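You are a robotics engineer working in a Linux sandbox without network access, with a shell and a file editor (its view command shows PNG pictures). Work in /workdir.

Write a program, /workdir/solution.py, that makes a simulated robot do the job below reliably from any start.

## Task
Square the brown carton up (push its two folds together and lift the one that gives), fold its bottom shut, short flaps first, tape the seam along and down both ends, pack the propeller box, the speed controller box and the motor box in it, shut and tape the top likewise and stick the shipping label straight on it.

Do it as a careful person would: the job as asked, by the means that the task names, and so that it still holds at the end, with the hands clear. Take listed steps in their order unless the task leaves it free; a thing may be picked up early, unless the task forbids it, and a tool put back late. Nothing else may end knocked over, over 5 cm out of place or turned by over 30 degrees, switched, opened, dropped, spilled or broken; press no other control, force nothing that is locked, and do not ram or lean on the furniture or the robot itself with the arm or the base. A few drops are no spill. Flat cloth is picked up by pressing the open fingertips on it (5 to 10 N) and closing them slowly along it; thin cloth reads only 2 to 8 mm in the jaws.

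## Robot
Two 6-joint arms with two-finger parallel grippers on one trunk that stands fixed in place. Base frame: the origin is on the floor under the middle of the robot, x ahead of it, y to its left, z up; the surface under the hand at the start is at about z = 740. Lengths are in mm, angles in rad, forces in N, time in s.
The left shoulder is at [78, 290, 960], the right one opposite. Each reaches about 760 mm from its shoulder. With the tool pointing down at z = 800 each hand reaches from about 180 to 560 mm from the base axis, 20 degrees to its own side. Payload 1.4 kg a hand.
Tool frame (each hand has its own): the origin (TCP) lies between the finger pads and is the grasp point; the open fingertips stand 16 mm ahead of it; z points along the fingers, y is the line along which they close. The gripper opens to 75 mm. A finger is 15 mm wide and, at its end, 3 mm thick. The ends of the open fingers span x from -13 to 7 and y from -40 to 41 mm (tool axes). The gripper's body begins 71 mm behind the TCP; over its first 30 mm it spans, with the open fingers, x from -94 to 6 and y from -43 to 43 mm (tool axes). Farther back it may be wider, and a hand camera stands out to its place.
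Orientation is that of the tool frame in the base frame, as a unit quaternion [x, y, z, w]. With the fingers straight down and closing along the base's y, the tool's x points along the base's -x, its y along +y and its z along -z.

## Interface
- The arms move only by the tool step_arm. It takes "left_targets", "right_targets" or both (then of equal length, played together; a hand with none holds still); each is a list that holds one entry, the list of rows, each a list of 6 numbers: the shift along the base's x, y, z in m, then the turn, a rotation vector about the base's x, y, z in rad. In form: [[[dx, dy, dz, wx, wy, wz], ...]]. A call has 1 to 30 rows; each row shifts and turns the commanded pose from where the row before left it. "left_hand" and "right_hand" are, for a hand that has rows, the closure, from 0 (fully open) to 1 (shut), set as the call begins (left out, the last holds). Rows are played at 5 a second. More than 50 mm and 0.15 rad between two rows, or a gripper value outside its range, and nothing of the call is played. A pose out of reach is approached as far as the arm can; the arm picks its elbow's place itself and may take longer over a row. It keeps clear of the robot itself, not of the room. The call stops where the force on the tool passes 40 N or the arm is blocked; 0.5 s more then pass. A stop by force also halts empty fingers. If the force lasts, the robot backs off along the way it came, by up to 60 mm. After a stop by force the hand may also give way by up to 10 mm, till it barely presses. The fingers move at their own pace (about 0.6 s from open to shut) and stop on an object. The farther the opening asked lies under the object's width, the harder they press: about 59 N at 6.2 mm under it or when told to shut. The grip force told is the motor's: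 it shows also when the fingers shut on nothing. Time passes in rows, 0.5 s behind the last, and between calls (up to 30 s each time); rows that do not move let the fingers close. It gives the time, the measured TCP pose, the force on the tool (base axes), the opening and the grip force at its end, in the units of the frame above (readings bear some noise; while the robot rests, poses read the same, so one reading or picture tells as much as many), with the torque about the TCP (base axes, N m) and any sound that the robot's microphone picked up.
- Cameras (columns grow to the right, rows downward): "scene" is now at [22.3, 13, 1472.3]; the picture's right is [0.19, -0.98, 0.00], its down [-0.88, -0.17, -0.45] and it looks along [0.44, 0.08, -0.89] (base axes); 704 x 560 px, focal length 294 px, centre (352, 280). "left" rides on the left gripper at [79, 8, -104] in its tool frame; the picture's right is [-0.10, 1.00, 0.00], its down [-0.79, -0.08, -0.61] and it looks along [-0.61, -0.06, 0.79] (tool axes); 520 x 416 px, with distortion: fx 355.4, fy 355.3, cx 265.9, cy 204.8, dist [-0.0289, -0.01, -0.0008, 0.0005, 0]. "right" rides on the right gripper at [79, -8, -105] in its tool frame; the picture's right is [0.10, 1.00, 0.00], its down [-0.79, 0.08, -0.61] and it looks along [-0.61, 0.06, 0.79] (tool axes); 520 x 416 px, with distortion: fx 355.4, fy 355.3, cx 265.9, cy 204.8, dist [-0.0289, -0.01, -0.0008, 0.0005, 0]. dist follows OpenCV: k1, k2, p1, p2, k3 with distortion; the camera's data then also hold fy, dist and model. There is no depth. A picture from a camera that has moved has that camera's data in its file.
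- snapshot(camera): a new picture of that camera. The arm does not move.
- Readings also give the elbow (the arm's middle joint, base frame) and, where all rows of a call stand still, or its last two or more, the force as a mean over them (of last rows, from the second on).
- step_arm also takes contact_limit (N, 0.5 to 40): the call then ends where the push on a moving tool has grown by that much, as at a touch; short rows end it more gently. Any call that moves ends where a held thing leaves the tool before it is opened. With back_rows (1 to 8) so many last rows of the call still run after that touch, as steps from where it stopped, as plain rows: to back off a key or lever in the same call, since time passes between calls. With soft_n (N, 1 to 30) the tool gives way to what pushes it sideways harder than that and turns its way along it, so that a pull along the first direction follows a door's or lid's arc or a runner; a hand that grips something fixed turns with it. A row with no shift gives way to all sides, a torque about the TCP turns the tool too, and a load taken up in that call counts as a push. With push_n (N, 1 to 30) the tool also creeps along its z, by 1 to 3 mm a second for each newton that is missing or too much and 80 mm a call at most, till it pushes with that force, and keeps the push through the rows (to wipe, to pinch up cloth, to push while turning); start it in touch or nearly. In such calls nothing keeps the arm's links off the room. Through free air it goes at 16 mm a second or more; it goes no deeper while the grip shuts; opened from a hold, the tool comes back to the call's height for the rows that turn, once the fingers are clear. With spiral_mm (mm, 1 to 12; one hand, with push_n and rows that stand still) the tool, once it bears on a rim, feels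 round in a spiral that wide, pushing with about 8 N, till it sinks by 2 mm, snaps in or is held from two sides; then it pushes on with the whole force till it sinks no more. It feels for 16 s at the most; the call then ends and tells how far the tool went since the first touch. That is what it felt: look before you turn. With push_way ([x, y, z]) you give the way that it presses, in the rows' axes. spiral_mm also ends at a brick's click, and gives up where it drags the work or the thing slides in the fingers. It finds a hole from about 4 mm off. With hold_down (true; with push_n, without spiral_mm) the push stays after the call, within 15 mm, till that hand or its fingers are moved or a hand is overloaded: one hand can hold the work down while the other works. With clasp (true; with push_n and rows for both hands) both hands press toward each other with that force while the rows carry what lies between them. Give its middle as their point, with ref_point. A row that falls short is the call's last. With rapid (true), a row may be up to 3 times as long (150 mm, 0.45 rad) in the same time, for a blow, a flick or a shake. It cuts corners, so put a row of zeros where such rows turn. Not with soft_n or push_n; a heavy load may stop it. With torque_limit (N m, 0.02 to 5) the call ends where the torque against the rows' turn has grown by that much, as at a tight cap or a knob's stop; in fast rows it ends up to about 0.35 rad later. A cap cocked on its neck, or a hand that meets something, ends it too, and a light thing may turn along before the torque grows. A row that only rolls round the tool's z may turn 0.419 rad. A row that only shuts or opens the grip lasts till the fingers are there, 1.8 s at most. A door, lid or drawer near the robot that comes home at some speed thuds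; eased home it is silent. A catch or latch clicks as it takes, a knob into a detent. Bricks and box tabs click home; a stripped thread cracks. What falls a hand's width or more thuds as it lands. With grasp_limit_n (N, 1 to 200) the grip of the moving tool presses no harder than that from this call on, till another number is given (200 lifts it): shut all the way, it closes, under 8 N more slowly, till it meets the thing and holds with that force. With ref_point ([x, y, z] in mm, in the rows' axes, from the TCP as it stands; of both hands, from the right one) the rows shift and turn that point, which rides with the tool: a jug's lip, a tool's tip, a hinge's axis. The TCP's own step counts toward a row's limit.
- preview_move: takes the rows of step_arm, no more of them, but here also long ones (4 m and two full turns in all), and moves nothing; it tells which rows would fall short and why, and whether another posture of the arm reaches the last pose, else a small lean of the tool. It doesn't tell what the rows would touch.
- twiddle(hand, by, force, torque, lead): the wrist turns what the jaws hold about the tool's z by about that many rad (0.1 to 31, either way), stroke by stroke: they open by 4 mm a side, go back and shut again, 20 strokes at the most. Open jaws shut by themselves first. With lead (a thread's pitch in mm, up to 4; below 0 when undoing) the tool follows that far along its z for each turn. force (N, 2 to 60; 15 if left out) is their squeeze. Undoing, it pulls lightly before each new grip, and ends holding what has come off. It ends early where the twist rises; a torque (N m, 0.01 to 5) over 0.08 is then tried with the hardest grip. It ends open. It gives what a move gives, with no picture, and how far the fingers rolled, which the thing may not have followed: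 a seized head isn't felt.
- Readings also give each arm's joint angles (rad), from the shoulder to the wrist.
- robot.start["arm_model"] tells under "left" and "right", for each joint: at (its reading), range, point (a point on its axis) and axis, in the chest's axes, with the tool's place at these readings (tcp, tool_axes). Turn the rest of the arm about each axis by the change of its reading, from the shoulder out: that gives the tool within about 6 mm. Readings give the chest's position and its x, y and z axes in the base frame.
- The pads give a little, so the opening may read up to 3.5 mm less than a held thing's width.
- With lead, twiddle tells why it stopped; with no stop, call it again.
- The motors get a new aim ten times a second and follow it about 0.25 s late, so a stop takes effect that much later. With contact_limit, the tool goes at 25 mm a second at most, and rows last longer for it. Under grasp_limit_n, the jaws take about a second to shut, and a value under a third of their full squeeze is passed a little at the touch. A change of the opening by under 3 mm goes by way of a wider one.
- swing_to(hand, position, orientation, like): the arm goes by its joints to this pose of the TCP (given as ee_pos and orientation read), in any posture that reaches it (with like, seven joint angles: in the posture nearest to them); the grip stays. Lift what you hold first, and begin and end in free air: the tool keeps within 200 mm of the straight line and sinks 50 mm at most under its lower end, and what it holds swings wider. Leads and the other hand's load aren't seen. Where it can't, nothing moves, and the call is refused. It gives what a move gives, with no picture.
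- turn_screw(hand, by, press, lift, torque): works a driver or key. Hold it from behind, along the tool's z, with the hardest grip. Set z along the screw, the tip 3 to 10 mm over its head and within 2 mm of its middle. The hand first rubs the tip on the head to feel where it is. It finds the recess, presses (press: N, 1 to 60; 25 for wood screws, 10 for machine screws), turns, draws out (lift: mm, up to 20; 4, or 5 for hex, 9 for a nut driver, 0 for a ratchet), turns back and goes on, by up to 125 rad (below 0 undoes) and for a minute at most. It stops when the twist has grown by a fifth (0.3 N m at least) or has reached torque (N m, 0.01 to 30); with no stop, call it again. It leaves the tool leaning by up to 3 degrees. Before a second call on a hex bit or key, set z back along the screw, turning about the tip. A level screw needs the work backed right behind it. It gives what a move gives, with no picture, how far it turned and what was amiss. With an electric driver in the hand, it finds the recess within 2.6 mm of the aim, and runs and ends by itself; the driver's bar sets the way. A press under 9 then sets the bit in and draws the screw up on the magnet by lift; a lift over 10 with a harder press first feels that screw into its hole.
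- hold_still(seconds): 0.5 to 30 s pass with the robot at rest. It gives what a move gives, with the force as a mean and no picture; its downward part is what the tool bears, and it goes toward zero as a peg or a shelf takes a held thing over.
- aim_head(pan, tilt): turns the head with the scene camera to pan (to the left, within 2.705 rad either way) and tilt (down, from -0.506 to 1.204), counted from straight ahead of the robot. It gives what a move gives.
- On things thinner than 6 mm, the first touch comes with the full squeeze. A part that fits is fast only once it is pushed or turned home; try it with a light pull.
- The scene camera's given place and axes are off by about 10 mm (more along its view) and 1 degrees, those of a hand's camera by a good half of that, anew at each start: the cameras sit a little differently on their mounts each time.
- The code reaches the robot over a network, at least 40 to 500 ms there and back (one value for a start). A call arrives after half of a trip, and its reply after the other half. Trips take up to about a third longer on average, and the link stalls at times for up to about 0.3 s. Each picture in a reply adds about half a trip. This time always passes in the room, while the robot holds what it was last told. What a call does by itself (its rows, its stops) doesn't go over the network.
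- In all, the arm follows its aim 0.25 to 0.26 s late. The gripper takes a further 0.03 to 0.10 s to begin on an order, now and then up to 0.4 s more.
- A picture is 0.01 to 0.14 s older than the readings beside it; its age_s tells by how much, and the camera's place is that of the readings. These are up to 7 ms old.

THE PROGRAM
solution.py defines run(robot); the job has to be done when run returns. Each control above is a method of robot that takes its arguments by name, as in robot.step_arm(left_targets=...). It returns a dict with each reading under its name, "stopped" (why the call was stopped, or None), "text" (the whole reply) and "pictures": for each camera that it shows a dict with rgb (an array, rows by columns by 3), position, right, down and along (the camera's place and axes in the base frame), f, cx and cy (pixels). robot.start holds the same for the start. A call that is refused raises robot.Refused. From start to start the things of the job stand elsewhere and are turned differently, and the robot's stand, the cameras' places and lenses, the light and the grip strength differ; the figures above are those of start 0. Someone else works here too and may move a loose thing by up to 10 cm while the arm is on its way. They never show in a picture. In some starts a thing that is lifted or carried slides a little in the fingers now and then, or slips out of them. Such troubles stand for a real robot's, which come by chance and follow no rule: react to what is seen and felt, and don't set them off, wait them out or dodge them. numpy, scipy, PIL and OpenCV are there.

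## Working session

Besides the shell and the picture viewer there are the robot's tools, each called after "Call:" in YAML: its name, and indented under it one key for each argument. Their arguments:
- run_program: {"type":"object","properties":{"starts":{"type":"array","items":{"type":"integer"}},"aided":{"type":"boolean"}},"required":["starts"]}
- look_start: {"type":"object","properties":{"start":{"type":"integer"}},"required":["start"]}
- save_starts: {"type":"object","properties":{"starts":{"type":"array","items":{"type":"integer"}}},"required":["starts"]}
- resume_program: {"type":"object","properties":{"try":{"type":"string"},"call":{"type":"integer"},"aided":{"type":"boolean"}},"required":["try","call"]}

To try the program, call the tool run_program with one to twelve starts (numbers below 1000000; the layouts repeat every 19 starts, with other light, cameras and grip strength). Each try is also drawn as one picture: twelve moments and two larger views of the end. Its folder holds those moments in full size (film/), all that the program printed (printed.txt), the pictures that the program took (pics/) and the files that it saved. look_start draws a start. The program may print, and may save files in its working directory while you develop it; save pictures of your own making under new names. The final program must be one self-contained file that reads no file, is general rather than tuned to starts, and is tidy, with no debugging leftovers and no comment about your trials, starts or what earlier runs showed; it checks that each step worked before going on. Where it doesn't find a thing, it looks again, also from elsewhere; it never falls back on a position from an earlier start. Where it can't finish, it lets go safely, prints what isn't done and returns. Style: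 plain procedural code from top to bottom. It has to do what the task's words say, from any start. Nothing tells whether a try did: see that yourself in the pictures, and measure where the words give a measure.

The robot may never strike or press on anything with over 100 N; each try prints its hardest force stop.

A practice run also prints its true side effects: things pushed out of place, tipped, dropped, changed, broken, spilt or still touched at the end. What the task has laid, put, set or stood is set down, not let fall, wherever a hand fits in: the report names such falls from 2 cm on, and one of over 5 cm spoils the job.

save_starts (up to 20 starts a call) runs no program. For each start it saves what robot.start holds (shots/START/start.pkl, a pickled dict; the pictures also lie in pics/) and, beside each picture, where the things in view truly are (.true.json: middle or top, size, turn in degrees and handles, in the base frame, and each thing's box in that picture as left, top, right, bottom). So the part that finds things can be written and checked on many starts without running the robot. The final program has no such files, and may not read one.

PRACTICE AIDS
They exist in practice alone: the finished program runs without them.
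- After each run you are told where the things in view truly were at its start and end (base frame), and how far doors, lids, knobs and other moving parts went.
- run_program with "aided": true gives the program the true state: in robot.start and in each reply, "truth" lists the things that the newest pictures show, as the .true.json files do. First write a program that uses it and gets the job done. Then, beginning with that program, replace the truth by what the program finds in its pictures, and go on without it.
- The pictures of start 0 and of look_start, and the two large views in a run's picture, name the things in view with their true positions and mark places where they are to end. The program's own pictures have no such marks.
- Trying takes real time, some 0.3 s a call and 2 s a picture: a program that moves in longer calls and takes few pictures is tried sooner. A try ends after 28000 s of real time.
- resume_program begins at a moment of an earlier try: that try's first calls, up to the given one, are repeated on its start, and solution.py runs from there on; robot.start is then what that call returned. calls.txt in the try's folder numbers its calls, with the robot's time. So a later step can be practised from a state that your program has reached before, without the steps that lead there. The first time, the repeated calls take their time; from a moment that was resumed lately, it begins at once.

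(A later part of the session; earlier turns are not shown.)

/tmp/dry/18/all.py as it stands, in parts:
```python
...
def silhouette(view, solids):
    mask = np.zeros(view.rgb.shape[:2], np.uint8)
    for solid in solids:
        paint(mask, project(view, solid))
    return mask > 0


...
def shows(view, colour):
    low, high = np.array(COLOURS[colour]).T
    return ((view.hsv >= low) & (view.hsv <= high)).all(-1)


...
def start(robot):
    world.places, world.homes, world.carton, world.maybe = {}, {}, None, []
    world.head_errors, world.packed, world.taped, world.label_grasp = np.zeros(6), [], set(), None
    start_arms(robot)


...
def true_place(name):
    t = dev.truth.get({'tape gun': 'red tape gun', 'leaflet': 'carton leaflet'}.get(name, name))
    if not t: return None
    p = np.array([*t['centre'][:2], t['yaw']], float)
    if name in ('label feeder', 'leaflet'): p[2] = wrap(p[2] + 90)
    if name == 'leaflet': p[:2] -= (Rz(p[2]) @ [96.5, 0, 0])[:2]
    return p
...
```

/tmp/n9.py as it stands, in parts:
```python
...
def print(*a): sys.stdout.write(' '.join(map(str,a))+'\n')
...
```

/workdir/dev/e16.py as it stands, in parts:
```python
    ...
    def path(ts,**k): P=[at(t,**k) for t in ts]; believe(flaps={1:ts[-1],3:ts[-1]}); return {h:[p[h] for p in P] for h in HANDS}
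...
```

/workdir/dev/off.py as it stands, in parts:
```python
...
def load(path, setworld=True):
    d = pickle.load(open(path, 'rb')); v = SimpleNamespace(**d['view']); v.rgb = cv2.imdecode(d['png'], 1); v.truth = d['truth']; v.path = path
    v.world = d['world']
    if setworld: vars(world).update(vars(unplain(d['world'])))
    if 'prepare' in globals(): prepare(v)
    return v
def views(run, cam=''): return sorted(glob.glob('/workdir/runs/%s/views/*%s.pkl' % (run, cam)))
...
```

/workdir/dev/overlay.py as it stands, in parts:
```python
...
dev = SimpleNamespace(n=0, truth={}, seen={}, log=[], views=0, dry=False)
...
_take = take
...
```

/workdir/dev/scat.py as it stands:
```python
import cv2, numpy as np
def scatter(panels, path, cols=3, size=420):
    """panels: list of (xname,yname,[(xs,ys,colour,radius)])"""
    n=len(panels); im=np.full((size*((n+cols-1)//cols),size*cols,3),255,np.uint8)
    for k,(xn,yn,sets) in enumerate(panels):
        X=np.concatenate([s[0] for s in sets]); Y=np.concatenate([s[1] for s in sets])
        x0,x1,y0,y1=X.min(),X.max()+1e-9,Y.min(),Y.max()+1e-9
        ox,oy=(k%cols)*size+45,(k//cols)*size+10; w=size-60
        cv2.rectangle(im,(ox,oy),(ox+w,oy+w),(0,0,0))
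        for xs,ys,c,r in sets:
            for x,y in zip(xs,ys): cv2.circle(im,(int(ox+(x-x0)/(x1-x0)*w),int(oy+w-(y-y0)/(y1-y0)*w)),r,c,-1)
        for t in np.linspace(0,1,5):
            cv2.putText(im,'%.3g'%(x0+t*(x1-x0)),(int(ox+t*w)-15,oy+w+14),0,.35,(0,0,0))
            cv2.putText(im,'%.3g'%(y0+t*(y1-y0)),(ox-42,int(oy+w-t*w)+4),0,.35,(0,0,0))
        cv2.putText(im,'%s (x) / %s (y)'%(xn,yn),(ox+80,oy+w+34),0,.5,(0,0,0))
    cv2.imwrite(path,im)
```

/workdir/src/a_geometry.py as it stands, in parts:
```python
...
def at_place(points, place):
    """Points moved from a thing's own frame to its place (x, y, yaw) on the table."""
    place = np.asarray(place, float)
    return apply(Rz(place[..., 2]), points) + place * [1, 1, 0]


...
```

```bash
cd /workdir && grep -n "label feeder\|motor box" runs/064_start128/out.txt | cut -c1-150 | head -60; grep -n "PRINT\|STEP" runs/064_start128/out.txt | cut -c1-150; ls runs/064_start128/pics | grep png | tail -22 | tr '\n' ' '
```

```text
6:   6    FIND scene label feeder None q 0.10 err None
9:   8    FIND scene label feeder None q 0.18 err None
12:  10    FIND scene label feeder None q 0.19 err None
15:  12    FIND scene label feeder None q 0.14 err None
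17:  14    FIND left label feeder [276.6  70.2  88.6] q 0.67 err [-343.4   24.2   83.6]
22:  18    FIND scene motor box [345.   -7.9  52.8] q 0.58 err [ 1.   5.1 -0.2]
53:  74    FIND scene label feeder None q 0.17 err None
56:  76    FIND scene label feeder None q 0.09 err None
59:  78    FIND scene label feeder None q 0.05 err None
62:  80    FIND scene label feeder None q 0.15 err None
64:  82    FIND left label feeder None q 0.15 err None
66:  84    FIND left label feeder None q 0.30 err None
68:  87    FIND left label feeder None q 0.01 err None
72:  90    FIND right label feeder [ 27.1 132.7 -69.1] q 0.41 err [-592.9   86.7  -74.1]
76:  94    FIND scene motor box [337.1 -11.2  53.5] q 0.56 err [-6.9  1.8  0.5]
87:  95  >> put_aside motor box
88:  95  >> relocate motor box
89:  96    FIND scene motor box [337.2 -11.5  53.4] q 0.57 err [-6.8  1.5  0.4]
90:      GRASP motor box left ease 1.45 [337. -11.  53.] [  0.   0. 764.] [ 0.  0. -1.]
91:  96  >> pick motor box left
93:  98    FIND left motor box [333.1  -9.3  51.4] q 0.81 err [-10.9   3.7  -1.6]
99:      PLACE motor box left ease 1.24 [270.  75.  60.]
100: 103  >> put motor box left [270.  75.  60.]
136: 128    FIND scene motor box None q -0.96 err None
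138: 128    FIND scene label feeder None q 0.09 err None
173: 144    FIND scene motor box None q -0.96 err None
175: 144    FIND scene label feeder None q 0.16 err None
215: 168    FIND scene motor box None q -0.96 err None
216: 168    FIND scene label feeder None q 0.14 err None
246: 179    FIND scene motor box None q -0.74 err None
247: 179    FIND scene label feeder None q 0.13 err None
276: 193    FIND scene motor box None q -0.69 err None
278: 193    FIND scene label feeder None q 0.10 err None
303: 206    FIND scene motor box None q -0.71 err None
304: 206    FIND scene label feeder None q 0.14 err None
326: 224    FIND scene motor box None q -0.70 err None
327: 224    FIND scene label feeder None q 0.10 err None
352: 240    FIND scene motor box None q -0.70 err None
354: 240    FIND scene label feeder None q 0.15 err None
383: 257    FIND scene motor box None q -0.70 err None
385: 257    FIND scene label feeder None q 0.08 err None
404: 274    FIND scene motor box None q -0.70 err None
406: 274    FIND scene label feeder None q 0.09 err None
439: 289    FIND scene motor box None q 0.00 err None
440: 289    FIND scene label feeder None q 0.08 err None
518: 346    FIND scene motor box None q 0.00 err None
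520: 346    FIND scene label feeder None q 0.11 err None
551: 359    FIND scene motor box None q 0.00 err None
553: 359    FIND scene label feeder None q 0.07 err None
582: 373    FIND scene motor box None q -0.71 err None
584: 373    FIND scene label feeder None q 0.08 err None
614: 387    FIND scene motor box None q -0.70 err None
616: 387    FIND scene label feeder None q 0.11 err None
643: 400    FIND scene motor box None q -0.11 err None
644: 400    FIND scene label feeder None q 0.10 err None
670: 417    FIND scene motor box None q -0.11 err None
672: 417    FIND scene label feeder None q 0.16 err None
698: 434    FIND scene motor box None q -0.11 err None
700: 434    FIND scene label feeder None q 0.16 err None
726: 451    FIND scene motor box None q -0.11 err None
1:STEP 0 find the things cpu 1
78:STEP 1 make room cpu 22
142:STEP 2 square the carton up cpu 54
220:STEP 3 stand it on its head cpu 77
282:STEP 4 fold the short bottom flaps cpu 96
308:STEP 5 fold the long bottom flaps cpu 98
344:PRINT fold the long bottom flaps: the fingers do not get round the propeller box
410:STEP 6 tape the bottom cpu 110
524:STEP 7 turn it upright cpu 122
620:STEP 8 pack the boxes cpu 152
662:PRINT pack the boxes: the fingers do not get round the propeller box
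690:PRINT pack the boxes: the fingers do not get round the propeller box
718:PRINT pack the boxes: the fingers do not get round the propeller box
746:PRINT pack the boxes: the fingers do not get round the propeller box
774:PRINT pack the boxes: the fingers do not get round the propeller box
422_scene.png 425_scene.png 435_scene.png 436_scene.png 437_scene.png 439_left.png 452_scene.png 453_scene.png 454_scene.png 456_left.png 469_scene.png 470_scene.png 471_scene.png 473_left.png 486_scene.png 487_scene.png 488_scene.png 490_left.png 503_scene.png 504_scene.png 505_scene.png 507_left.png 
```

View /workdir/runs/064_start128/film.png

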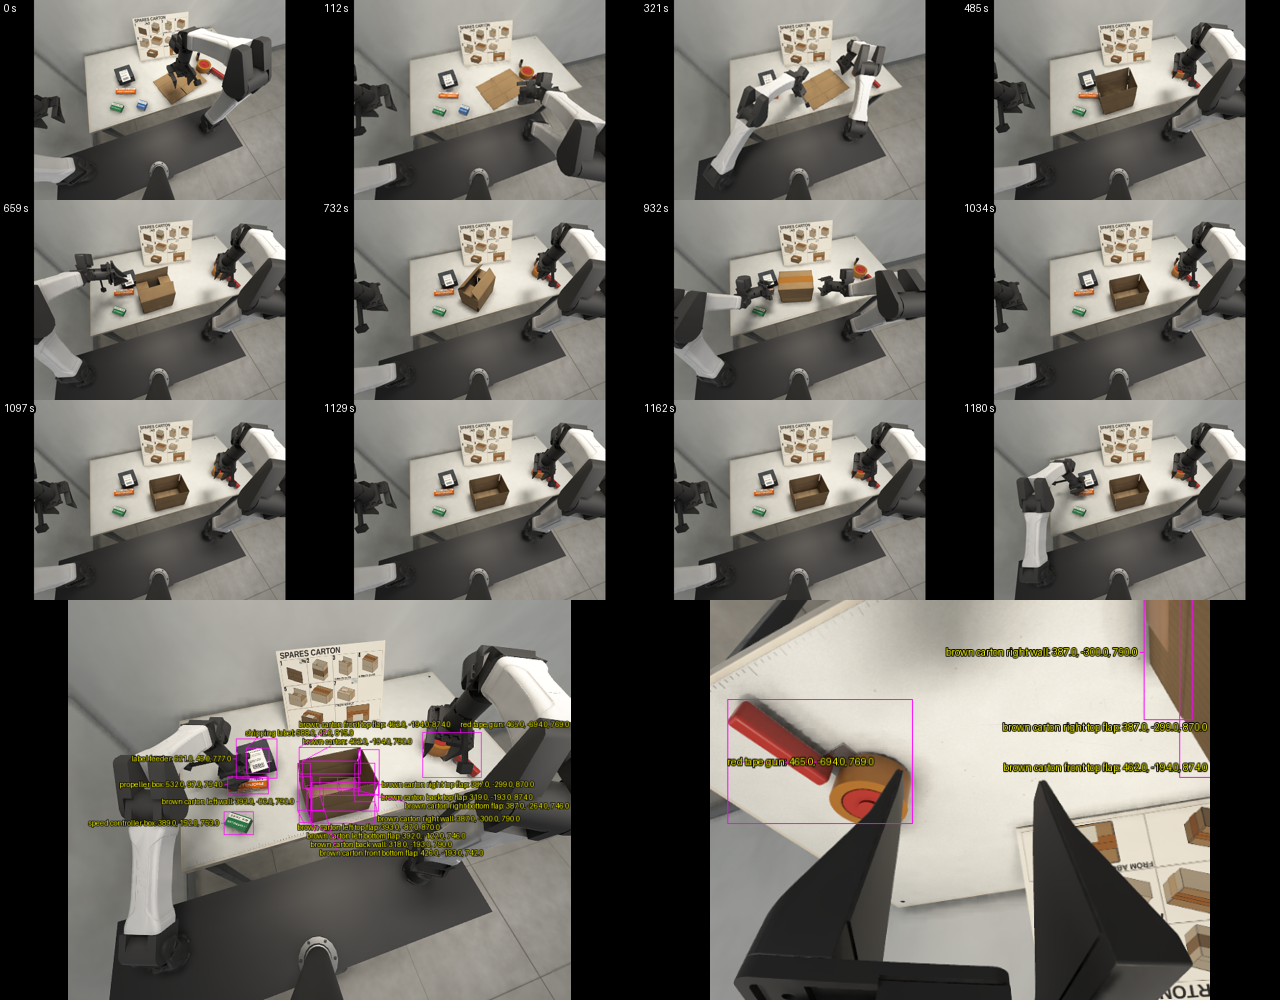

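```bash
cd /workdir && sed -n 1,215p src/e_vision.py; ls shots | wc -l; cat dev/off.py
```

```text
# ------------------------------------------------------------------ seeing

# The ranges of hue, saturation and brightness; the table's brightness is 1.
COLOURS = {'card': ((25, 45), (.2, .85), (.08, 2)), 'tape': ((22, 38), (.54, 1), (.15, 2)),
           'red': ((-14, 11), (.33, 1), (.15, 2)), 'orange': ((11, 26), (.28, 1), (.2, 2)),
           'green': ((120, 170), (.22, 1), (.12, 2)), 'blue': ((198, 235), (.28, 1), (.27, 2)),
           'slate': ((180, 260), (.06, .36), (.08, .6)), 'dark': ((-60, 300), (0, .4), (0, .4)),
           'light': ((-60, 300), (0, .16), (.45, 3)), 'drawn': ((20, 48), (.11, .85), (.08, 2))}
HEAD_ERRORS = np.r_[8, 8, 12, [DEG] * 3]


def place_view(view, errors):
    """Give a view its camera's true position and axes, from the errors of its arm or head."""
    if view.camera == 'scene':
        view.p, view.R = view.read_p + errors[:3], view.read_R @ rotmat(errors[3:])
    else:
        p, R = true_pose(view.camera, view.q, view.load, errors)
        mount_p, mount_R = world.arms[view.camera].mount
        view.p, view.R = p + R @ (mount_p + errors[12:15]), R @ rotmat(errors[15:18]) @ mount_R
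    return view


def project(view, points):
    local = (points - view.p) @ view.R
    xy = local[..., :2] / np.maximum(local[..., 2:], 20)
    k1, k2, p1, p2 = view.dist
    r2 = np.minimum((xy ** 2).sum(-1, keepdims=True), 2)
    near = np.clip(xy, -1.5, 1.5)
    skew = 2 * near * (near @ [[p2], [p1]]) + r2 * [p2, p1]
    return (xy * (1 + k1 * r2 + k2 * r2 ** 2) + skew) * view.f + view.centre


def on_plane(view, pixel, z):
    """Where the ray through a pixel meets a height, lens distortion aside."""
    ray = view.R @ np.r_[(pixel - view.centre) / view.f, 1]
    return view.p + ray * (z - view.p[2]) / min(ray[2], -0.05)


def paint(mask, corners, value=1):
    hull = cv2.convexHull((16 * corners).astype(np.int32))
    cv2.fillConvexPoly(mask, hull, value, shift=4)


def silhouette(view, solids):
    mask = np.zeros(view.rgb.shape[:2], np.uint8)
    for solid in solids:
        paint(mask, project(view, solid))
    return mask > 0


def prepare(view):
    """Balance a view's colours on the grey table and mark what the robot and the glare of its lamp hide."""
    pixels = view.rgb[::4, ::4].reshape(-1, 3).astype(float)
    grey = pixels[np.ptp(pixels, axis=1) <= 0.2 * pixels.max(1)]
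    white = np.median(grey[grey.sum(1) >= np.percentile(grey.sum(1), 65)], 0)
    view.image = (view.rgb / white).astype(np.float32)
    view.hsv = cv2.cvtColor(cv2.GaussianBlur(view.image, (0, 0), 0.6), cv2.COLOR_RGB2HSV)
    view.hsv[..., 0] = (view.hsv[..., 0] + 60) % 360 - 60
    hidden = silhouette(view, FIXTURES[:1] + 8 * AHEAD if view.camera == 'scene' else []).astype(np.uint8)
    for hand, spheres in view.arms.items():
        for sphere in spheres[:17] if hand == view.camera else spheres:
            if (sphere[:3] - view.p) @ view.R[:, 2] > sphere[3] + 25:
                across = np.linalg.svd((sphere[:3] - view.p)[None])[2][1:]
                paint(hidden, project(view, sphere[:3] + disc(ZERO, sphere[3], [0])[:, :2] @ across))
    view.hidden = hidden > 0
    view.glare = silhouette(view, [] if view.camera == 'scene' else [disc(view.p, 25, [view.p[2] - 100])])
    return view


def take(camera):
    picture = world.robot.snapshot(camera=camera)['pictures'][camera]
    view = SimpleNamespace(
        camera=camera, rgb=picture['rgb'], read_p=np.array(picture['position'], float),
        read_R=np.array([picture[key] for key in ('right', 'down', 'along')], float).T,
        f=np.array([picture['f'], picture.get('fy', picture['f'])]),
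        centre=np.array([picture['cx'], picture['cy']]), dist=picture.get('dist', np.zeros(4))[:4],
        arms={hand: spheres_now(hand) for hand in HANDS})
    if camera == 'scene':
        return prepare(place_view(view, world.head_errors))
    arm = world.arms[camera]
    R = view.read_R @ arm.mount[1].T
    view.q = inverse_chain(camera, view.read_p - R @ arm.mount[0], R)[0] - BACKLASH * arm.drift
    view.load = joint_load(camera, view.q, arm.goal)
    return prepare(place_view(view, arm.errors))


def shows(view, colour):
    low, high = np.array(COLOURS[colour]).T
    return ((view.hsv >= low) & (view.hsv <= high)).all(-1)


def evidence(view, colour, alike=(), covers=()):
    """For each pixel 1 where it has the colour, -1 where it has not, and 0 where there is doubt."""
    found = shows(view, colour)
    doubt = np.where(found, silhouette(view, alike),
                     view.hidden | view.glare | shows(view, 'dark') | silhouette(view, covers))
    if colour == 'slate':
        doubt |= view.hidden
    return np.where(doubt, 0, np.where(found, 1, -1)).astype(np.float32)


def blobs(view, marks, z, count=3):
    """The middles of the largest patches of evidence, as places at a height."""
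    mask = cv2.morphologyEx((marks > 0).astype(np.uint8), cv2.MORPH_OPEN, np.ones((2, 2)))
    _, _, stats, middles = cv2.connectedComponentsWithStats(mask)
    order = 1 + np.argsort(-stats[1:, 4])
    places = [(on_plane(view, middles[i], z), on_plane(view, middles[i], TABLE + 60))
              for i in order if stats[i, 4] > 20]
    return [p[:2] for p, low in places if 150 < low[0] < 950 and -950 < low[1] < 520][:count]


def scorer(view, marks, around, reach, size=220):
    """A function that sums the evidence under solids, less their holes, near some points."""
    uv = project(view, (around.reshape(-1, 1, 3) + reach * (2 * CUBE - 1) * [1, 1, 0]).reshape(-1, 3))
    low, high = np.maximum(uv.min(0), 0), np.minimum(uv.max(0), marks.shape[::-1])
    scale = size / max(*(high - low), 10)
    patch = cv2.warpAffine(cv2.GaussianBlur(marks, (0, 0), 0.8), scale * np.c_[np.eye(2), -low], (size, size))

    def score(solids, holes=()):
        mask = np.zeros((size, size), np.uint8)
        for value, parts in ((1, solids), (0, holes)):
            for part in parts:
                paint(mask, (project(view, part) - low) * scale, value)
        return float(cv2.mean(patch, mask)[0] * cv2.countNonZero(mask)) / scale ** 2
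    return score


def climb(score, x, steps, halvings=5):
    """The nearest peak of a score, by a pattern search."""
    x, steps = np.array(x, float), np.diag(np.array(steps, float))
    best = score(x)
    for _ in range(halvings):
        for _ in range(12):
            before = best
            for step in np.vstack([steps, -steps]):
                value = score(x + step)
                if value > best:
                    best, x = value, x + step
            if best == before:
                break
        steps /= 2
    return x, best


def outline(view, solids, spacing):
    """Points along the silhouette of boxes: their box, its corners' weights and outward normals."""
    index, weights, normals = [], [], []
    corners = project(view, solids)
    for i, uv in enumerate(corners):
        hull = cv2.convexHull(uv.astype(np.float32), returnPoints=False)[:, 0]
        for a, b in zip(hull, np.roll(hull, 1)):
            run = uv[b] - uv[a]
            count = int(min(norm(run), 700) / spacing)
            t = (np.arange(count)[:, None] + 0.5) / max(count, 1)
            index += [i] * count
            weights += list((1 - t) * np.eye(8)[a] + t * np.eye(8)[b])
            normals += [unit(run[::-1] * [-1, 1])] * count
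    index, weights, normals = np.array(index, int), np.reshape(weights, (-1, 8)), np.reshape(normals, (-1, 2))
    uv = project(view, (weights[:, None] @ solids[index])[:, 0])
    covered = silhouette(view, solids)
    keep = ((uv > 6) & (uv < np.array(covered.shape[::-1]) - 7)).all(1)
    for distance in (2, 3.5, 6):
        x, y = np.round((uv + distance * normals) * keep[:, None]).astype(int).T
        keep &= ~covered[y, x] & ~view.hidden[y, x]
    return index[keep], weights[keep], normals[keep], uv[keep]


def card_edges(view, solids, reach):
    """Where the card really meets a light background along the outline of the boxes."""
    index, weights, normals, uv = outline(view, solids, 4 if view.camera == 'scene' else 8)
    t = np.arange(-reach - 4, reach + 4.1, 0.5)
    at = np.vstack([uv, [0, 0]])[:, None] + t[:, None] * np.vstack([normals, [0, 0]])[:, None]   # never empty
    layers = np.dstack([view.image[..., 2], shows(view, 'card'), shows(view, 'light')]).astype(np.float32)
    profiles = cv2.blur(cv2.remap(layers, at.astype(np.float32), None, cv2.INTER_LINEAR), (3, 1))
    blue, card, light = np.moveaxis(profiles[:-1], -1, 0)
    rise = blue[:, 9:-7] - blue[:, 7:-9]
    fits = (np.maximum(card[:, :-16], card[:, 3:-13]) > 0.6) & (light[:, 14:-2] > 0.6)
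    score = rise * fits * (1 - 0.5 * np.abs(t[8:-8]) / reach)
    row, k = np.arange(len(uv)), 1 + score[:, 1:-1].argmax(1)
    a, b, c = (rise[row, k + d] for d in (-1, 0, 1))
    offset = t[8 + k] + 0.5 * np.clip(0.5 * (a - c) / np.minimum(a - 2 * b + c, -1e-6), -1, 1)
    good = score[row, k] > 0.05
    return SimpleNamespace(view=view, index=index[good], weights=weights[good], normals=normals[good],
                           uv=(uv + offset[:, None] * normals)[good], sought=len(uv))


def edge_misses(edges, solids):
    """By how many pixels the boxes' outline misses each edge point."""
    points = (edges.weights[:, None] @ solids[edges.index])[:, 0]
    return ((project(edges.view, points) - edges.uv) * edges.normals).sum(1)


def softened(misses, scale=0.7):
    """Residuals in which gross misses count for little."""
    return np.sign(misses) * scale * np.sqrt(np.log1p((misses / scale) ** 2))


def viewpoints(hand, target, distances, room):
    """Many free poses from which the hand's camera has a target in view, and their joints."""
    random = np.random.default_rng(0)
    count = 1500
    R = (Rz(random.uniform(-180, 180, count)) @ Ry(-75 * random.uniform(0, 1, count))
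         @ Rz(random.uniform(-180, 180, count)) @ DOWN)
    sight = R @ unit(np.array([-0.42, 0, 0.9]))
    p = target - sight * random.uniform(*distances, (count, 1)) - R @ world.arms[hand].mount[0]
    q, margin = inverse_chain(hand, p, R)
    good = np.flatnonzero((margin > 0.2) & (sight[:, 2] < -0.55))
    spheres = arm_spheres(hand, q[good], 75)
    good = good[(clearance(spheres, np.concatenate([obstacles(), TABLE_TOP])) > room)
                & (sphere_gap(spheres, spheres_now(OTHER[hand])) > 60)]
    return [Goal(p[i], R[i], jaws=75.0) for i in good], q[good]


39
"""offline: exec src + overlay in this namespace, load dumped views"""
import glob, os, sys, pickle
os.makedirs('/tmp/off', exist_ok=True); os.chdir('/tmp/off')
exec(compile(''.join(open(f).read() for f in sorted(glob.glob('/workdir/src/*.py')) + ['/workdir/dev/overlay.py']), 'src', 'exec'))
def load(path, setworld=True):
    d = pickle.load(open(path, 'rb')); v = SimpleNamespace(**d['view']); v.rgb = cv2.imdecode(d['png'], 1); v.truth = d['truth']; v.path = path
    v.world = d['world']
    if setworld: vars(world).update(vars(unplain(d['world'])))
    if 'prepare' in globals(): prepare(v)
    return v
def views(run, cam=''): return sorted(glob.glob('/workdir/runs/%s/views/*%s.pkl' % (run, cam)))
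def mont(ims, cols, path='/tmp/m.png', w=None):
    if w: ims = [cv2.resize(i, (w, int(w * i.shape[0] / i.shape[1])), interpolation=cv2.INTER_AREA if w < i.shape[1] else cv2.INTER_CUBIC) for i in ims]
    H, W = max(i.shape[0] for i in ims), max(i.shape[1] for i in ims); out = np.zeros((H * -(-len(ims) // cols), W * cols, 3), np.uint8)
    for k, i in enumerate(ims): out[k // cols * H:k // cols * H + i.shape[0], k % cols * W:k % cols * W + i.shape[1]] = i
    cv2.imwrite(path, out[..., ::-1])
S8 = (1, 2, 4, 6, 9, 12, 14, 18)
def calibrated(s):
    """views of run 042 with their calibrated cameras, moved into the true frame"""
    E = pickle.load(open('/workdir/dev/cal042.pkl', 'rb'))[s]; vs = [load(p) for p in views('042_start%d' % s)]
    L = {e[0]: e for e in pickle.load(open('/workdir/runs/042_start%d/log.pkl' % s, 'rb'))}; dev.truth = {}
    c = np.r_[E['true'][:2], 0]; R = Rz(-E['carton'][2])
    for v in vs:
        if v.camera != 'scene': v.q = v.q - BACKLASH * L[v.n][4][v.camera][2]
        place_view(v, E[v.camera]); v.p = c + R @ (v.p - c - E['carton'] * [1, 1, 0]); v.R = R @ v.R; dev.truth.update(v.truth)
    return vs
def ortho(v, place, z, half, k=3, R=None):
    g = np.stack(np.meshgrid(np.arange(-half[0] * k, half[0] * k), -np.arange(-half[1] * k, half[1] * k)), -1) / k
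    P = np.dstack([g, 0 * g[..., 0]]); P = at_place((P if R is None else P @ R.T) + np.array(z if np.ndim(z) else [0, 0, z]), place)
    return cv2.remap(v.rgb, project(v, P).astype(np.float32), None, cv2.INTER_CUBIC)
def ticks(im, k, step=10):
    im = im.copy(); h, w = im.shape[:2]
    for t in range(-300, 301, step):
        c = (255, 255, 0) if t % 50 == 0 else (0, 255, 255); l = 14 if t % 50 == 0 else 7
        for y in (0, h // 2 - l // 2, h - l): cv2.line(im, (int(w // 2 + t * k), y), (int(w // 2 + t * k), y + l), c)
        for x in (0, w // 2 - l // 2, w - l): cv2.line(im, (x, int(h // 2 + t * k)), (x + l, int(h // 2 + t * k)), c)
    return im
```

View /workdir/runs/064_start128/pics/422_scene.png

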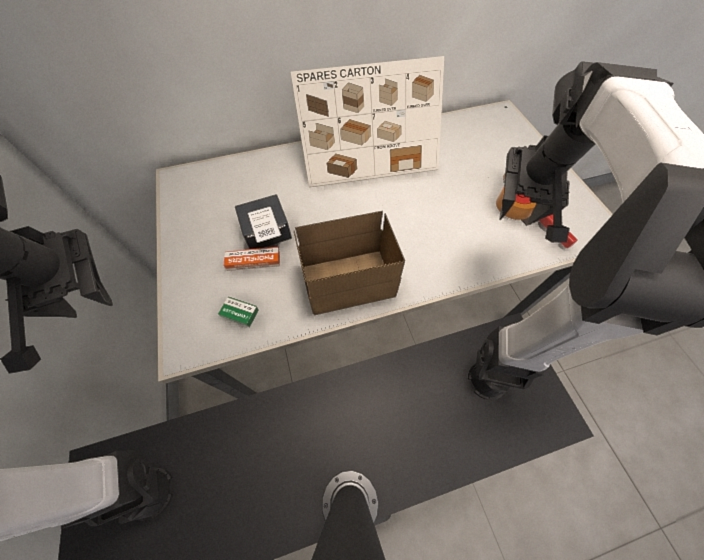

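```bash
cd /workdir && cat dev/overlay.py | cut -c1-220; ls shots shots/5 shots/5/pics | tr '\n' ' '
```

```text
# ================================================================== DEV OVERLAY
import pickle, os, traceback, time as _time, copy, sys
np.set_printoptions(precision=1, suppress=True, linewidth=200)
_out = open('out.txt', 'w')
def log(*a): _out.write(' '.join(map(str, a)) + '\n'); _out.flush()
dev = SimpleNamespace(n=0, truth={}, seen={}, log=[], views=0, dry=False)
class Recorder:
    def __init__(s, robot): s.robot = robot; s.start = robot.start; s.Refused = robot.Refused
    def __getattr__(s, name):
        def call(**kw):
            r = getattr(s.robot, name)(**kw); dev.n += 1
            if name == 'snapshot': dev.seen = {t['name']: t for t in r.get('truth', [])}; dev.truth.update(dev.seen)
            if r.get('heard'): log('      HEARD', r['heard'])
            for l in r.get('text', '').split('\n'):
                if 'out of reach' in l or 'leant' in l or l.startswith('stopped'): log('      !!', l.replace('out of reach, approached as far as the arm can', '')[:160])
            dev.log.append((dev.n, name, kw, {k: v for k, v in r.items() if k != 'pictures'}, {h: (a.sent.copy(), a.wanted.copy(), a.drift.copy(), a.trim.copy(), a.goal.cargo.name) for h, a in world.arms.items()}))
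            return r
        return call
def plain(x):
    if isinstance(x, tuple) and hasattr(x, '_fields'): return {'_t': type(x).__name__, **{k: plain(v) for k, v in x._asdict().items()}}
    if isinstance(x, SimpleNamespace): return {'_t': 'SimpleNamespace', **{k: plain(v) for k, v in vars(x).items() if k not in ('robot',)}}
    if isinstance(x, dict): return {k: plain(v) for k, v in x.items() if k not in ('pictures',)}
    if isinstance(x, list): return [plain(v) for v in x]
    if isinstance(x, tuple): return tuple(plain(v) for v in x)
    return x
def unplain(x):
    if isinstance(x, list): return [unplain(v) for v in x]
    if isinstance(x, tuple): return tuple(unplain(v) for v in x)
    if isinstance(x, dict):
        d = {k: unplain(v) for k, v in x.items() if k != '_t'}
        return globals()[x['_t']](**d) if '_t' in x else d
    return x
_take = take
def take(camera):
    v = _take(camera); os.makedirs('views', exist_ok=True); dev.views += 1; v.n = dev.n
    if not dev.dry:
        d = {k: x for k, x in vars(v).items() if k in ('camera', 'read_p', 'read_R', 'f', 'centre', 'dist', 'arms', 'q', 'load', 'p', 'R', 'n')}
        pickle.dump({'view': d, 'png': cv2.imencode('.png', v.rgb)[1], 'truth': dev.seen, 'world': plain(world)}, open('views/%04d_%s.pkl' % (dev.n, camera), 'wb'))
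    return v
def felt(h):
    a = world.arms[h]; q = readings(h); links = chain(h, q)
    t = STIFFNESS * (a.sent - q - a.trim - (FRICTION + LOAD_FRICTION * np.abs(joint_load(h, q, a.goal))) * a.drift) - outer_torques(links, a.goal._replace(force=ZERO))
    A = np.array([torques(links, links[0] + links[1] @ a.goal.point, e) for e in np.eye(3)]).T; w = 1 / np.array([.3, 1.2, 1.2, .2, .2, .2])
    return np.linalg.lstsq(A * w[:, None], t * w, rcond=None)[0]
_play = play
def play(paths, goals, rest):
    try: _play(paths, goals, rest)
    finally:
        f = sys._getframe(1)
        while f.f_code.co_name in ('move', 'run', 'travel', 'grip', '<lambda>') and f.f_back: f = f.f_back
        for h in paths:
            g, m = goals[h], measured(h)
            log('%4d %4.0f %s' % (dev.n, world.reply['time'], f.f_code.co_name[:12]), h[0], g.p.round(0), 'e', m.p - g.p, rotvec(m.R @ g.R.T) / DEG, 'F', felt(h), 'w%.0f' % opening(h))
def dump(): pickle.dump(dev.log, open('log.pkl', 'wb'))
def true_place(name):
    t = dev.truth.get({'tape gun': 'red tape gun', 'leaflet': 'carton leaflet'}.get(name, name))
    if not t: return None
    p = np.array([*t['centre'][:2], t['yaw']], float)
    if name in ('label feeder', 'leaflet'): p[2] = wrap(p[2] + 90)
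    if name == 'leaflet': p[:2] -= (Rz(p[2]) @ [96.5, 0, 0])[:2]
    return p
WALLS = ('front', 'right', 'back', 'left')
PARTS = [w + ' wall' for w in WALLS] + [w + ' ' + e + ' flap' for e in ('bottom', 'top') for w in WALLS]
def true_carton(truth, guess):
    idx, cs, wall, flaps, known = [], [], guess.wall, np.array(guess.flaps, float), np.zeros(8, bool)
    for i, n in enumerate(PARTS):
        t = truth.get('brown carton' + (' ' + n if i else ''))
        if t:
            idx.append(i); cs.append(t['centre'])
            if i > 3: flaps[i - 4] = t['now']; known[i - 4] = True
            elif i: wall = 180 - t['now'] if i == 2 else t['now']
    if len(idx) < 2: return None, known, 0
    c = guess._replace(wall=wall, flaps=flaps); s = carton_slabs(c._replace(place=np.zeros(3))).mean(1)[idx]
    r = least_squares(lambda x: (at_place(s, x) - cs).ravel(), np.array(guess.place, float))
    return c._replace(place=r.x), known, np.abs(r.fun).max()
shots: 0 1 10 11 12 13 14 15 16 17 18 19 2 20 21 22 23 24 25 26 27 28 29 3 30 31 32 33 34 35 36 37 38 4 5 6 7 8 9  shots/5: pics start.pkl  shots/5/pics: 000_left.json 000_left.png 000_left.true.json 000_right.json 000_right.png 000_right.true.json 000_scene.json 000_scene.png 000_scene.true.json 
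```

Call:
save_starts:
  starts: [1000,1001,1002,1003,1004,1005,1006,1007,1008,1009,1010,1011,1012,1013,1014,1015,1016,1017,1018,1019]

```text
shots/1000: start.pkl, pics/000_scene.true.json, pics/000_right.true.json, pics/000_left.true.json
shots/1001: start.pkl, pics/000_scene.true.json, pics/000_right.true.json, pics/000_left.true.json
shots/1002: start.pkl, pics/000_scene.true.json, pics/000_right.true.json, pics/000_left.true.json
shots/1003: start.pkl, pics/000_scene.true.json, pics/000_right.true.json, pics/000_left.true.json
shots/1004: start.pkl, pics/000_scene.true.json, pics/000_right.true.json, pics/000_left.true.json
shots/1005: start.pkl, pics/000_scene.true.json, pics/000_right.true.json, pics/000_left.true.json
shots/1006: start.pkl, pics/000_scene.true.json, pics/000_right.true.json, pics/000_left.true.json
shots/1007: start.pkl, pics/000_scene.true.json, pics/000_right.true.json, pics/000_left.true.json
shots/1008: start.pkl, pics/000_scene.true.json, pics/000_right.true.json, pics/000_left.true.json
shots/1009: start.pkl, pics/000_scene.true.json, pics/000_right.true.json, pics/000_left.true.json
shots/1010: start.pkl, pics/000_scene.true.json, pics/000_right.true.json, pics/000_left.true.json
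shots/1011: start.pkl, pics/000_scene.true.json, pics/000_right.true.json, pics/000_left.true.json
shots/1012: start.pkl, pics/000_scene.true.json, pics/000_right.true.json, pics/000_left.true.json
shots/1013: start.pkl, pics/000_scene.true.json, pics/000_right.true.json, pics/000_left.true.json
shots/1014: start.pkl, pics/000_scene.true.json, pics/000_right.true.json, pics/000_left.true.json
shots/1015: start.pkl, pics/000_scene.true.json, pics/000_right.true.json, pics/000_left.true.json
shots/1016: start.pkl, pics/000_scene.true.json, pics/000_right.true.json, pics/000_left.true.json
shots/1017: start.pkl, pics/000_scene.true.json, pics/000_right.true.json, pics/000_left.true.json
shots/1018: start.pkl, pics/000_scene.true.json, pics/000_right.true.json, pics/000_left.true.json
shots/1019: start.pkl, pics/000_scene.true.json, pics/000_right.true.json, pics/000_left.true.json
```

Call:
save_starts:
  starts: [1020,1021,1022,1023,1024,1025,1026,1027,1028,1029,1030,1031,1032,1033,1034,1035,1036,1037,1038,1039]

```text
shots/1020: start.pkl, pics/000_scene.true.json, pics/000_right.true.json, pics/000_left.true.json
shots/1021: start.pkl, pics/000_scene.true.json, pics/000_right.true.json, pics/000_left.true.json
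shots/1022: start.pkl, pics/000_scene.true.json, pics/000_right.true.json, pics/000_left.true.json
shots/1023: start.pkl, pics/000_scene.true.json, pics/000_right.true.json, pics/000_left.true.json
shots/1024: start.pkl, pics/000_scene.true.json, pics/000_right.true.json, pics/000_left.true.json
shots/1025: start.pkl, pics/000_scene.true.json, pics/000_right.true.json, pics/000_left.true.json
shots/1026: start.pkl, pics/000_scene.true.json, pics/000_right.true.json, pics/000_left.true.json
shots/1027: start.pkl, pics/000_scene.true.json, pics/000_right.true.json, pics/000_left.true.json
shots/1028: start.pkl, pics/000_scene.true.json, pics/000_right.true.json, pics/000_left.true.json
shots/1029: start.pkl, pics/000_scene.true.json, pics/000_right.true.json, pics/000_left.true.json
shots/1030: start.pkl, pics/000_scene.true.json, pics/000_right.true.json, pics/000_left.true.json
shots/1031: start.pkl, pics/000_scene.true.json, pics/000_right.true.json, pics/000_left.true.json
shots/1032: start.pkl, pics/000_scene.true.json, pics/000_right.true.json, pics/000_left.true.json
shots/1033: start.pkl, pics/000_scene.true.json, pics/000_right.true.json, pics/000_left.true.json
shots/1034: start.pkl, pics/000_scene.true.json, pics/000_right.true.json, pics/000_left.true.json
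shots/1035: start.pkl, pics/000_scene.true.json, pics/000_right.true.json, pics/000_left.true.json
shots/1036: start.pkl, pics/000_scene.true.json, pics/000_right.true.json, pics/000_left.true.json
shots/1037: start.pkl, pics/000_scene.true.json, pics/000_right.true.json, pics/000_left.true.json
shots/1038: start.pkl, pics/000_scene.true.json, pics/000_right.true.json, pics/000_left.true.json
shots/1039: start.pkl, pics/000_scene.true.json, pics/000_right.true.json, pics/000_left.true.json
```

Call:
save_starts:
  starts: [1040,1041,1042,1043,1044,1045,1046,1047,1048,1049,1050,1051,1052,1053,1054,1055,1056,1057,1058,1059]

```text
shots/1040: start.pkl, pics/000_scene.true.json, pics/000_right.true.json, pics/000_left.true.json
shots/1041: start.pkl, pics/000_scene.true.json, pics/000_right.true.json, pics/000_left.true.json
shots/1042: start.pkl, pics/000_scene.true.json, pics/000_right.true.json, pics/000_left.true.json
shots/1043: start.pkl, pics/000_scene.true.json, pics/000_right.true.json, pics/000_left.true.json
shots/1044: start.pkl, pics/000_scene.true.json, pics/000_right.true.json, pics/000_left.true.json
shots/1045: start.pkl, pics/000_scene.true.json, pics/000_right.true.json, pics/000_left.true.json
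shots/1046: start.pkl, pics/000_scene.true.json, pics/000_right.true.json, pics/000_left.true.json
shots/1047: start.pkl, pics/000_scene.true.json, pics/000_right.true.json, pics/000_left.true.json
shots/1048: start.pkl, pics/000_scene.true.json, pics/000_right.true.json, pics/000_left.true.json
shots/1049: start.pkl, pics/000_scene.true.json, pics/000_right.true.json, pics/000_left.true.json
shots/1050: start.pkl, pics/000_scene.true.json, pics/000_right.true.json, pics/000_left.true.json
shots/1051: start.pkl, pics/000_scene.true.json, pics/000_right.true.json, pics/000_left.true.json
shots/1052: start.pkl, pics/000_scene.true.json, pics/000_right.true.json, pics/000_left.true.json
shots/1053: start.pkl, pics/000_scene.true.json, pics/000_right.true.json, pics/000_left.true.json
shots/1054: start.pkl, pics/000_scene.true.json, pics/000_right.true.json, pics/000_left.true.json
shots/1055: start.pkl, pics/000_scene.true.json, pics/000_right.true.json, pics/000_left.true.json
shots/1056: start.pkl, pics/000_scene.true.json, pics/000_right.true.json, pics/000_left.true.json
shots/1057: start.pkl, pics/000_scene.true.json, pics/000_right.true.json, pics/000_left.true.json
shots/1058: start.pkl, pics/000_scene.true.json, pics/000_right.true.json, pics/000_left.true.json
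shots/1059: start.pkl, pics/000_scene.true.json, pics/000_right.true.json, pics/000_left.true.json
```

Call:
save_starts:
  starts: [1060,1061,1062,1063,1064,1065,1066,1067,1068,1069,1070,1071,1072,1073,1074,1075,1076,1077,1078,1079]

```text
shots/1060: start.pkl, pics/000_scene.true.json, pics/000_right.true.json, pics/000_left.true.json
shots/1061: start.pkl, pics/000_scene.true.json, pics/000_right.true.json, pics/000_left.true.json
shots/1062: start.pkl, pics/000_scene.true.json, pics/000_right.true.json, pics/000_left.true.json
shots/1063: start.pkl, pics/000_scene.true.json, pics/000_right.true.json, pics/000_left.true.json
shots/1064: start.pkl, pics/000_scene.true.json, pics/000_right.true.json, pics/000_left.true.json
shots/1065: start.pkl, pics/000_scene.true.json, pics/000_right.true.json, pics/000_left.true.json
shots/1066: start.pkl, pics/000_scene.true.json, pics/000_right.true.json, pics/000_left.true.json
shots/1067: start.pkl, pics/000_scene.true.json, pics/000_right.true.json, pics/000_left.true.json
shots/1068: start.pkl, pics/000_scene.true.json, pics/000_right.true.json, pics/000_left.true.json
shots/1069: start.pkl, pics/000_scene.true.json, pics/000_right.true.json, pics/000_left.true.json
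shots/1070: start.pkl, pics/000_scene.true.json, pics/000_right.true.json, pics/000_left.true.json
shots/1071: start.pkl, pics/000_scene.true.json, pics/000_right.true.json, pics/000_left.true.json
shots/1072: start.pkl, pics/000_scene.true.json, pics/000_right.true.json, pics/000_left.true.json
shots/1073: start.pkl, pics/000_scene.true.json, pics/000_right.true.json, pics/000_left.true.json
shots/1074: start.pkl, pics/000_scene.true.json, pics/000_right.true.json, pics/000_left.true.json
shots/1075: start.pkl, pics/000_scene.true.json, pics/000_right.true.json, pics/000_left.true.json
shots/1076: start.pkl, pics/000_scene.true.json, pics/000_right.true.json, pics/000_left.true.json
shots/1077: start.pkl, pics/000_scene.true.json, pics/000_right.true.json, pics/000_left.true.json
shots/1078: start.pkl, pics/000_scene.true.json, pics/000_right.true.json, pics/000_left.true.json
shots/1079: start.pkl, pics/000_scene.true.json, pics/000_right.true.json, pics/000_left.true.json
```

Call:
save_starts:
  starts: [1080,1081,1082,1083,1084,1085,1086,1087,1088,1089,1090,1091,1092,1093,1094,1095,1096,1097,1098,1099]

```text
shots/1080: start.pkl, pics/000_scene.true.json, pics/000_right.true.json, pics/000_left.true.json
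shots/1081: start.pkl, pics/000_scene.true.json, pics/000_right.true.json, pics/000_left.true.json
shots/1082: start.pkl, pics/000_scene.true.json, pics/000_right.true.json, pics/000_left.true.json
shots/1083: start.pkl, pics/000_scene.true.json, pics/000_right.true.json, pics/000_left.true.json
shots/1084: start.pkl, pics/000_scene.true.json, pics/000_right.true.json, pics/000_left.true.json
shots/1085: start.pkl, pics/000_scene.true.json, pics/000_right.true.json, pics/000_left.true.json
shots/1086: start.pkl, pics/000_scene.true.json, pics/000_right.true.json, pics/000_left.true.json
shots/1087: start.pkl, pics/000_scene.true.json, pics/000_right.true.json, pics/000_left.true.json
shots/1088: start.pkl, pics/000_scene.true.json, pics/000_right.true.json, pics/000_left.true.json
shots/1089: start.pkl, pics/000_scene.true.json, pics/000_right.true.json, pics/000_left.true.json
shots/1090: start.pkl, pics/000_scene.true.json, pics/000_right.true.json, pics/000_left.true.json
shots/1091: start.pkl, pics/000_scene.true.json, pics/000_right.true.json, pics/000_left.true.json
shots/1092: start.pkl, pics/000_scene.true.json, pics/000_right.true.json, pics/000_left.true.json
shots/1093: start.pkl, pics/000_scene.true.json, pics/000_right.true.json, pics/000_left.true.json
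shots/1094: start.pkl, pics/000_scene.true.json, pics/000_right.true.json, pics/000_left.true.json
shots/1095: start.pkl, pics/000_scene.true.json, pics/000_right.true.json, pics/000_left.true.json
shots/1096: start.pkl, pics/000_scene.true.json, pics/000_right.true.json, pics/000_left.true.json
shots/1097: start.pkl, pics/000_scene.true.json, pics/000_right.true.json, pics/000_left.true.json
shots/1098: start.pkl, pics/000_scene.true.json, pics/000_right.true.json, pics/000_left.true.json
shots/1099: start.pkl, pics/000_scene.true.json, pics/000_right.true.json, pics/000_left.true.json
```

```bash
cd /workdir && ls dev | tr '\n' ' '; python3 -c "
import json; d=json.load(open('shots/1000/pics/000_scene.true.json')); print(type(d)); print(json.dumps(d)[:900])"
```

```text
at.py b.sh build.sh cal042.pkl cal1.py cal2.py cal3.py ck.py crop.py dall.sh devcal.py dragtest.py dry.py dry2.py dry3.py e1.py e10.py e11.py e12.py e13.py e14.py e15.py e16.py e17.py e18.py e19.py e2.py e20.py e21.py e22.py e23.py e24.py e25.py e3.py e4.py e5.py e6.py e7.py e8.py e9.py edge.py emap.py evfind.py f.sh final_v1.py fq.py gunpicks.py insp.py kin.py last.sh layouts.pkl layouts.py lib0.py lib1.py lib2.py maps.py mk.sh mont.py off.py overlay.py p1.py s2.sh s3.sh scat.py shape.py sph.py sq.sh sub.py sum.sh top.py unused.py viz.py x1.py x2.py x3.py zoom.py <class 'dict'>
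{"time_s": 0.0, "things": [{"name": "brown carton", "centre": [376.0, -190.0, 742.0], "size": [210.0, 96.0, 4.0], "yaw": -72.0, "tilt": 0, "foot_top_z": [740.0, 743.0]}, {"name": "propeller box", "centre": [448.0, 3.0, 754.0], "size": [140.0, 44.0, 28.0], "yaw": -177.0, "tilt": 0, "foot_top_z": [740.0, 768.0], "box": [359, 295, 377, 328]}, {"name": "brown carton inside", "top": [336.0, -203.0, 813.0], "size": [198.0, 128.0], "yaw": -72.0}, {"name": "speed controller box", "centre": [314.0, 217.0, 753.0], "size": [78.0, 50.0, 26.0], "yaw": 131.0, "tilt": 0, "foot_top_z": [740.0, 766.0], "box": [258, 321, 297, 357]}, {"name": "motor box", "centre": [298.0, 75.0, 761.0], "size": [56.0, 56.0, 42.0], "yaw": 31.0, "tilt": 0, "foot_top_z": [740.0, 782.0], "box": [324, 333, 349, 368]}, {"name": "shipping label", "centre": [435.0, 175.0, 815.0], "size": [60.0, 100.0, 0.0], "yaw": -107.0, "tilt": 
```

```bash
cd /workdir && cat > dev/shotv.py <<'E'
"""views of saved starts and of dev runs, with true places"""
exec(open('/workdir/dev/off.py').read())
import json
def print(*a): sys.stdout.write(' '.join(map(str,a))+'\n')
def shot(s,cam):
    st=pickle.load(open('/workdir/shots/%d/start.pkl'%s,'rb'))
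    rob=SimpleNamespace(start=st,snapshot=lambda camera:{'pictures':st['pictures']},Refused=Exception)
    start(rob); v=_take(cam); v.path='shot%d_%s'%(s,cam)
    dev.truth={t['name']:t for c in ('scene','left','right') for t in json.load(open('/workdir/shots/%d/pics/000_%s.true.json'%(s,c)))['things']}
    v.truth={t['name']:t for t in json.load(open('/workdir/shots/%d/pics/000_%s.true.json'%(s,cam)))['things']}
    return v
SHOTS=sorted(int(d) for d in os.listdir('/workdir/shots'))
def first_views(run):
    """the first parked scene view of a dev run"""
    ps=views(run,'scene'); v=load(ps[min(1,len(ps)-1)]); dev.truth={}
    for p in views(run)[:30]: dev.truth.update(pickle.load(open(p,'rb'))['truth'])
    return v
RUNS={}
for d in sorted(glob.glob('/workdir/runs/0[4-6]*_start*')):
    r=os.path.basename(d); vs=views(r,'scene')
    if vs and int(os.path.basename(vs[0])[:4])<6 and pickle.load(open(vs[0],'rb'))['truth']: RUNS[int(r.split('start')[1])]=r
E
cat > /tmp/c1.py <<'E'
exec(open('/workdir/dev/shotv.py').read()); exec(open('/workdir/dev/scat.py').read())
rows=[]
def stat(v,tag):
    p=true_place('label feeder')
    if p is None: return
    m=silhouette(v,[at_place(FEEDER,p)])&~v.hidden
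    m&=v.hsv[...,2]<0.6
    m=cv2.erode(m.astype(np.uint8),np.ones((3,3)))>0
    if m.sum()<(300 if v.camera=='scene' else 2500): return
    h=np.median(v.hsv[m],0); rgb=np.median(v.image[m],0)
    rows.append((tag,v.camera,h,rgb,shows(v,'slate')[m].mean(),np.percentile(v.hsv[m][:,2],90),np.percentile(v.hsv[m][:,1],90)))
for s in SHOTS:
    for cam in ('scene','left'): stat(shot(s,cam),s)
for s,r in RUNS.items(): stat(first_views(r),r)
rows.sort(key=lambda r:r[4])
print(len(rows))
for r in rows[:30]: print(r[0],r[1],r[2].round(2).tolist(),r[3].round(3).tolist(),'%.2f %.2f %.2f'%r[4:])
S=lambda f,g:[([f(r) for r in rows if (r[1]=='scene')==b],[g(r) for r in rows if (r[1]=='scene')==b],c,2) for b,c in((True,(255,0,0)),(False,(0,160,0)))]
scatter([('hue','sat',S(lambda r:r[2][0],lambda r:r[2][1])),('sat','val',S(lambda r:r[2][1],lambda r:r[2][2])),('v90','s90',S(lambda r:r[5],lambda r:r[6]))],'/tmp/blk.png')
E
time python3 /tmp/c1.py
```

```text
243
1041 scene [22.850000381469727, 0.029999999329447746, 0.27000001072883606] [0.26600000262260437, 0.2639999985694885, 0.2619999945163727] 0.00 0.29 0.15
32 scene [216.0399932861328, 0.029999999329447746, 0.36000001430511475] [0.3540000021457672, 0.3610000014305115, 0.3709999918937683] 0.25 0.42 0.12
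21 left [228.22000122070312, 0.03999999910593033, 0.25999999046325684] [0.25099998712539673, 0.24699999392032623, 0.25699999928474426] 0.32 0.28 0.15
1041 left [214.24000549316406, 0.03999999910593033, 0.27000001072883606] [0.2619999945163727, 0.26600000262260437, 0.27000001072883606] 0.37 0.33 0.15
1012 left [207.8300018310547, 0.05999999865889549, 0.1899999976158142] [0.1720000058412552, 0.17900000512599945, 0.1899999976158142] 0.39 0.34 0.13
1022 left [215.10000610351562, 0.05999999865889549, 0.23999999463558197] [0.22599999606609344, 0.23100000619888306, 0.23899999260902405] 0.48 0.30 0.17
1003 left [208.52000427246094, 0.07000000029802322, 0.25] [0.23600000143051147, 0.24500000476837158, 0.24899999797344208] 0.51 0.35 0.14
1060 left [210.4499969482422, 0.07000000029802322, 0.20999999344348907] [0.2029999941587448, 0.210999995470047, 0.21299999952316284] 0.52 0.29 0.16
1098 left [213.02999877929688, 0.09000000357627869, 0.23999999463558197] [0.22300000488758087, 0.2280000001192093, 0.2409999966621399] 0.58 0.41 0.14
1069 left [218.6999969482422, 0.14000000059604645, 0.25] [0.2370000034570694, 0.24500000476837158, 0.2549999952316284] 0.61 0.39 0.18
1043 scene [206.6699981689453, 0.07000000029802322, 0.44999998807907104] [0.4230000078678131, 0.4399999976158142, 0.46000000834465027] 0.62 0.48 0.09
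064_start128 scene [218.8300018310547, 0.07000000029802322, 0.4300000071525574] [0.39399999380111694, 0.4090000092983246, 0.42899999022483826] 0.62 0.45 0.09
1008 left [210.92999267578125, 0.12999999523162842, 0.23999999463558197] [0.2160000056028366, 0.22599999606609344, 0.24699999392032623] 0.65 0.39 0.19
1029 left [217.8699951171875, 0.09000000357627869, 0.20000000298023224] [0.19599999487400055, 0.1979999989271164, 0.20499999821186066] 0.66 0.26 0.17
2 left [213.9199981689453, 0.10000000149011612, 0.23000000417232513] [0.210999995470047, 0.21899999678134918, 0.22499999403953552] 0.66 0.43 0.14
1006 scene [212.3699951171875, 0.11999999731779099, 0.25999999046325684] [0.2280000001192093, 0.24500000476837158, 0.2619999945163727] 0.68 0.49 0.17
1076 left [214.8000030517578, 0.10999999940395355, 0.28999999165534973] [0.257999986410141, 0.26899999380111694, 0.289000004529953] 0.69 0.38 0.15
24 scene [213.75, 0.07999999821186066, 0.4699999988079071] [0.42899999022483826, 0.4440000057220459, 0.4659999907016754] 0.70 0.49 0.10
36 left [219.47999572753906, 0.09000000357627869, 0.25] [0.2240000069141388, 0.2329999953508377, 0.25] 0.71 0.42 0.13
15 scene [215.80999755859375, 0.11999999731779099, 0.4099999964237213] [0.3610000014305115, 0.3799999952316284, 0.414000004529953] 0.71 0.43 0.14
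1062 left [212.9499969482422, 0.10999999940395355, 0.2800000011920929] [0.25099998712539673, 0.2630000114440918, 0.2720000147819519] 0.72 0.45 0.14
4 scene [219.9199981689453, 0.10999999940395355, 0.3499999940395355] [0.3089999854564667, 0.32499998807907104, 0.35199999809265137] 0.73 0.46 0.13
1043 left [216.22999572753906, 0.10999999940395355, 0.25999999046325684] [0.2329999953508377, 0.24699999392032623, 0.25699999928474426] 0.73 0.41 0.15
1018 left [214.47999572753906, 0.12999999523162842, 0.3100000023841858] [0.27900001406669617, 0.29100000858306885, 0.30799999833106995] 0.74 0.41 0.17
1053 left [217.5, 0.12999999523162842, 0.25999999046325684] [0.23899999260902405, 0.24300000071525574, 0.2619999945163727] 0.75 0.41 0.16
1080 scene [210.5399932861328, 0.11999999731779099, 0.5] [0.4480000138282776, 0.4729999899864197, 0.503000020980835] 0.75 0.52 0.15
1081 scene [215.8300018310547, 0.15000000596046448, 0.4300000071525574] [0.3889999985694885, 0.414000004529953, 0.44999998807907104] 0.76 0.48 0.19
1088 left [216.8300018310547, 0.11999999731779099, 0.23999999463558197] [0.2150000035762787, 0.22300000488758087, 0.24199999868869781] 0.76 0.33 0.16
1005 left [214.42999267578125, 0.10999999940395355, 0.2800000011920929] [0.2549999952316284, 0.2630000114440918, 0.27000001072883606] 0.77 0.43 0.14
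1018 scene [212.86000061035156, 0.10000000149011612, 0.3799999952316284] [0.3409999907016754, 0.3569999933242798, 0.38499999046325684] 0.79 0.42 0.13
real	0m17.543s
user	0m13.207s
sys	0m1.787s
```

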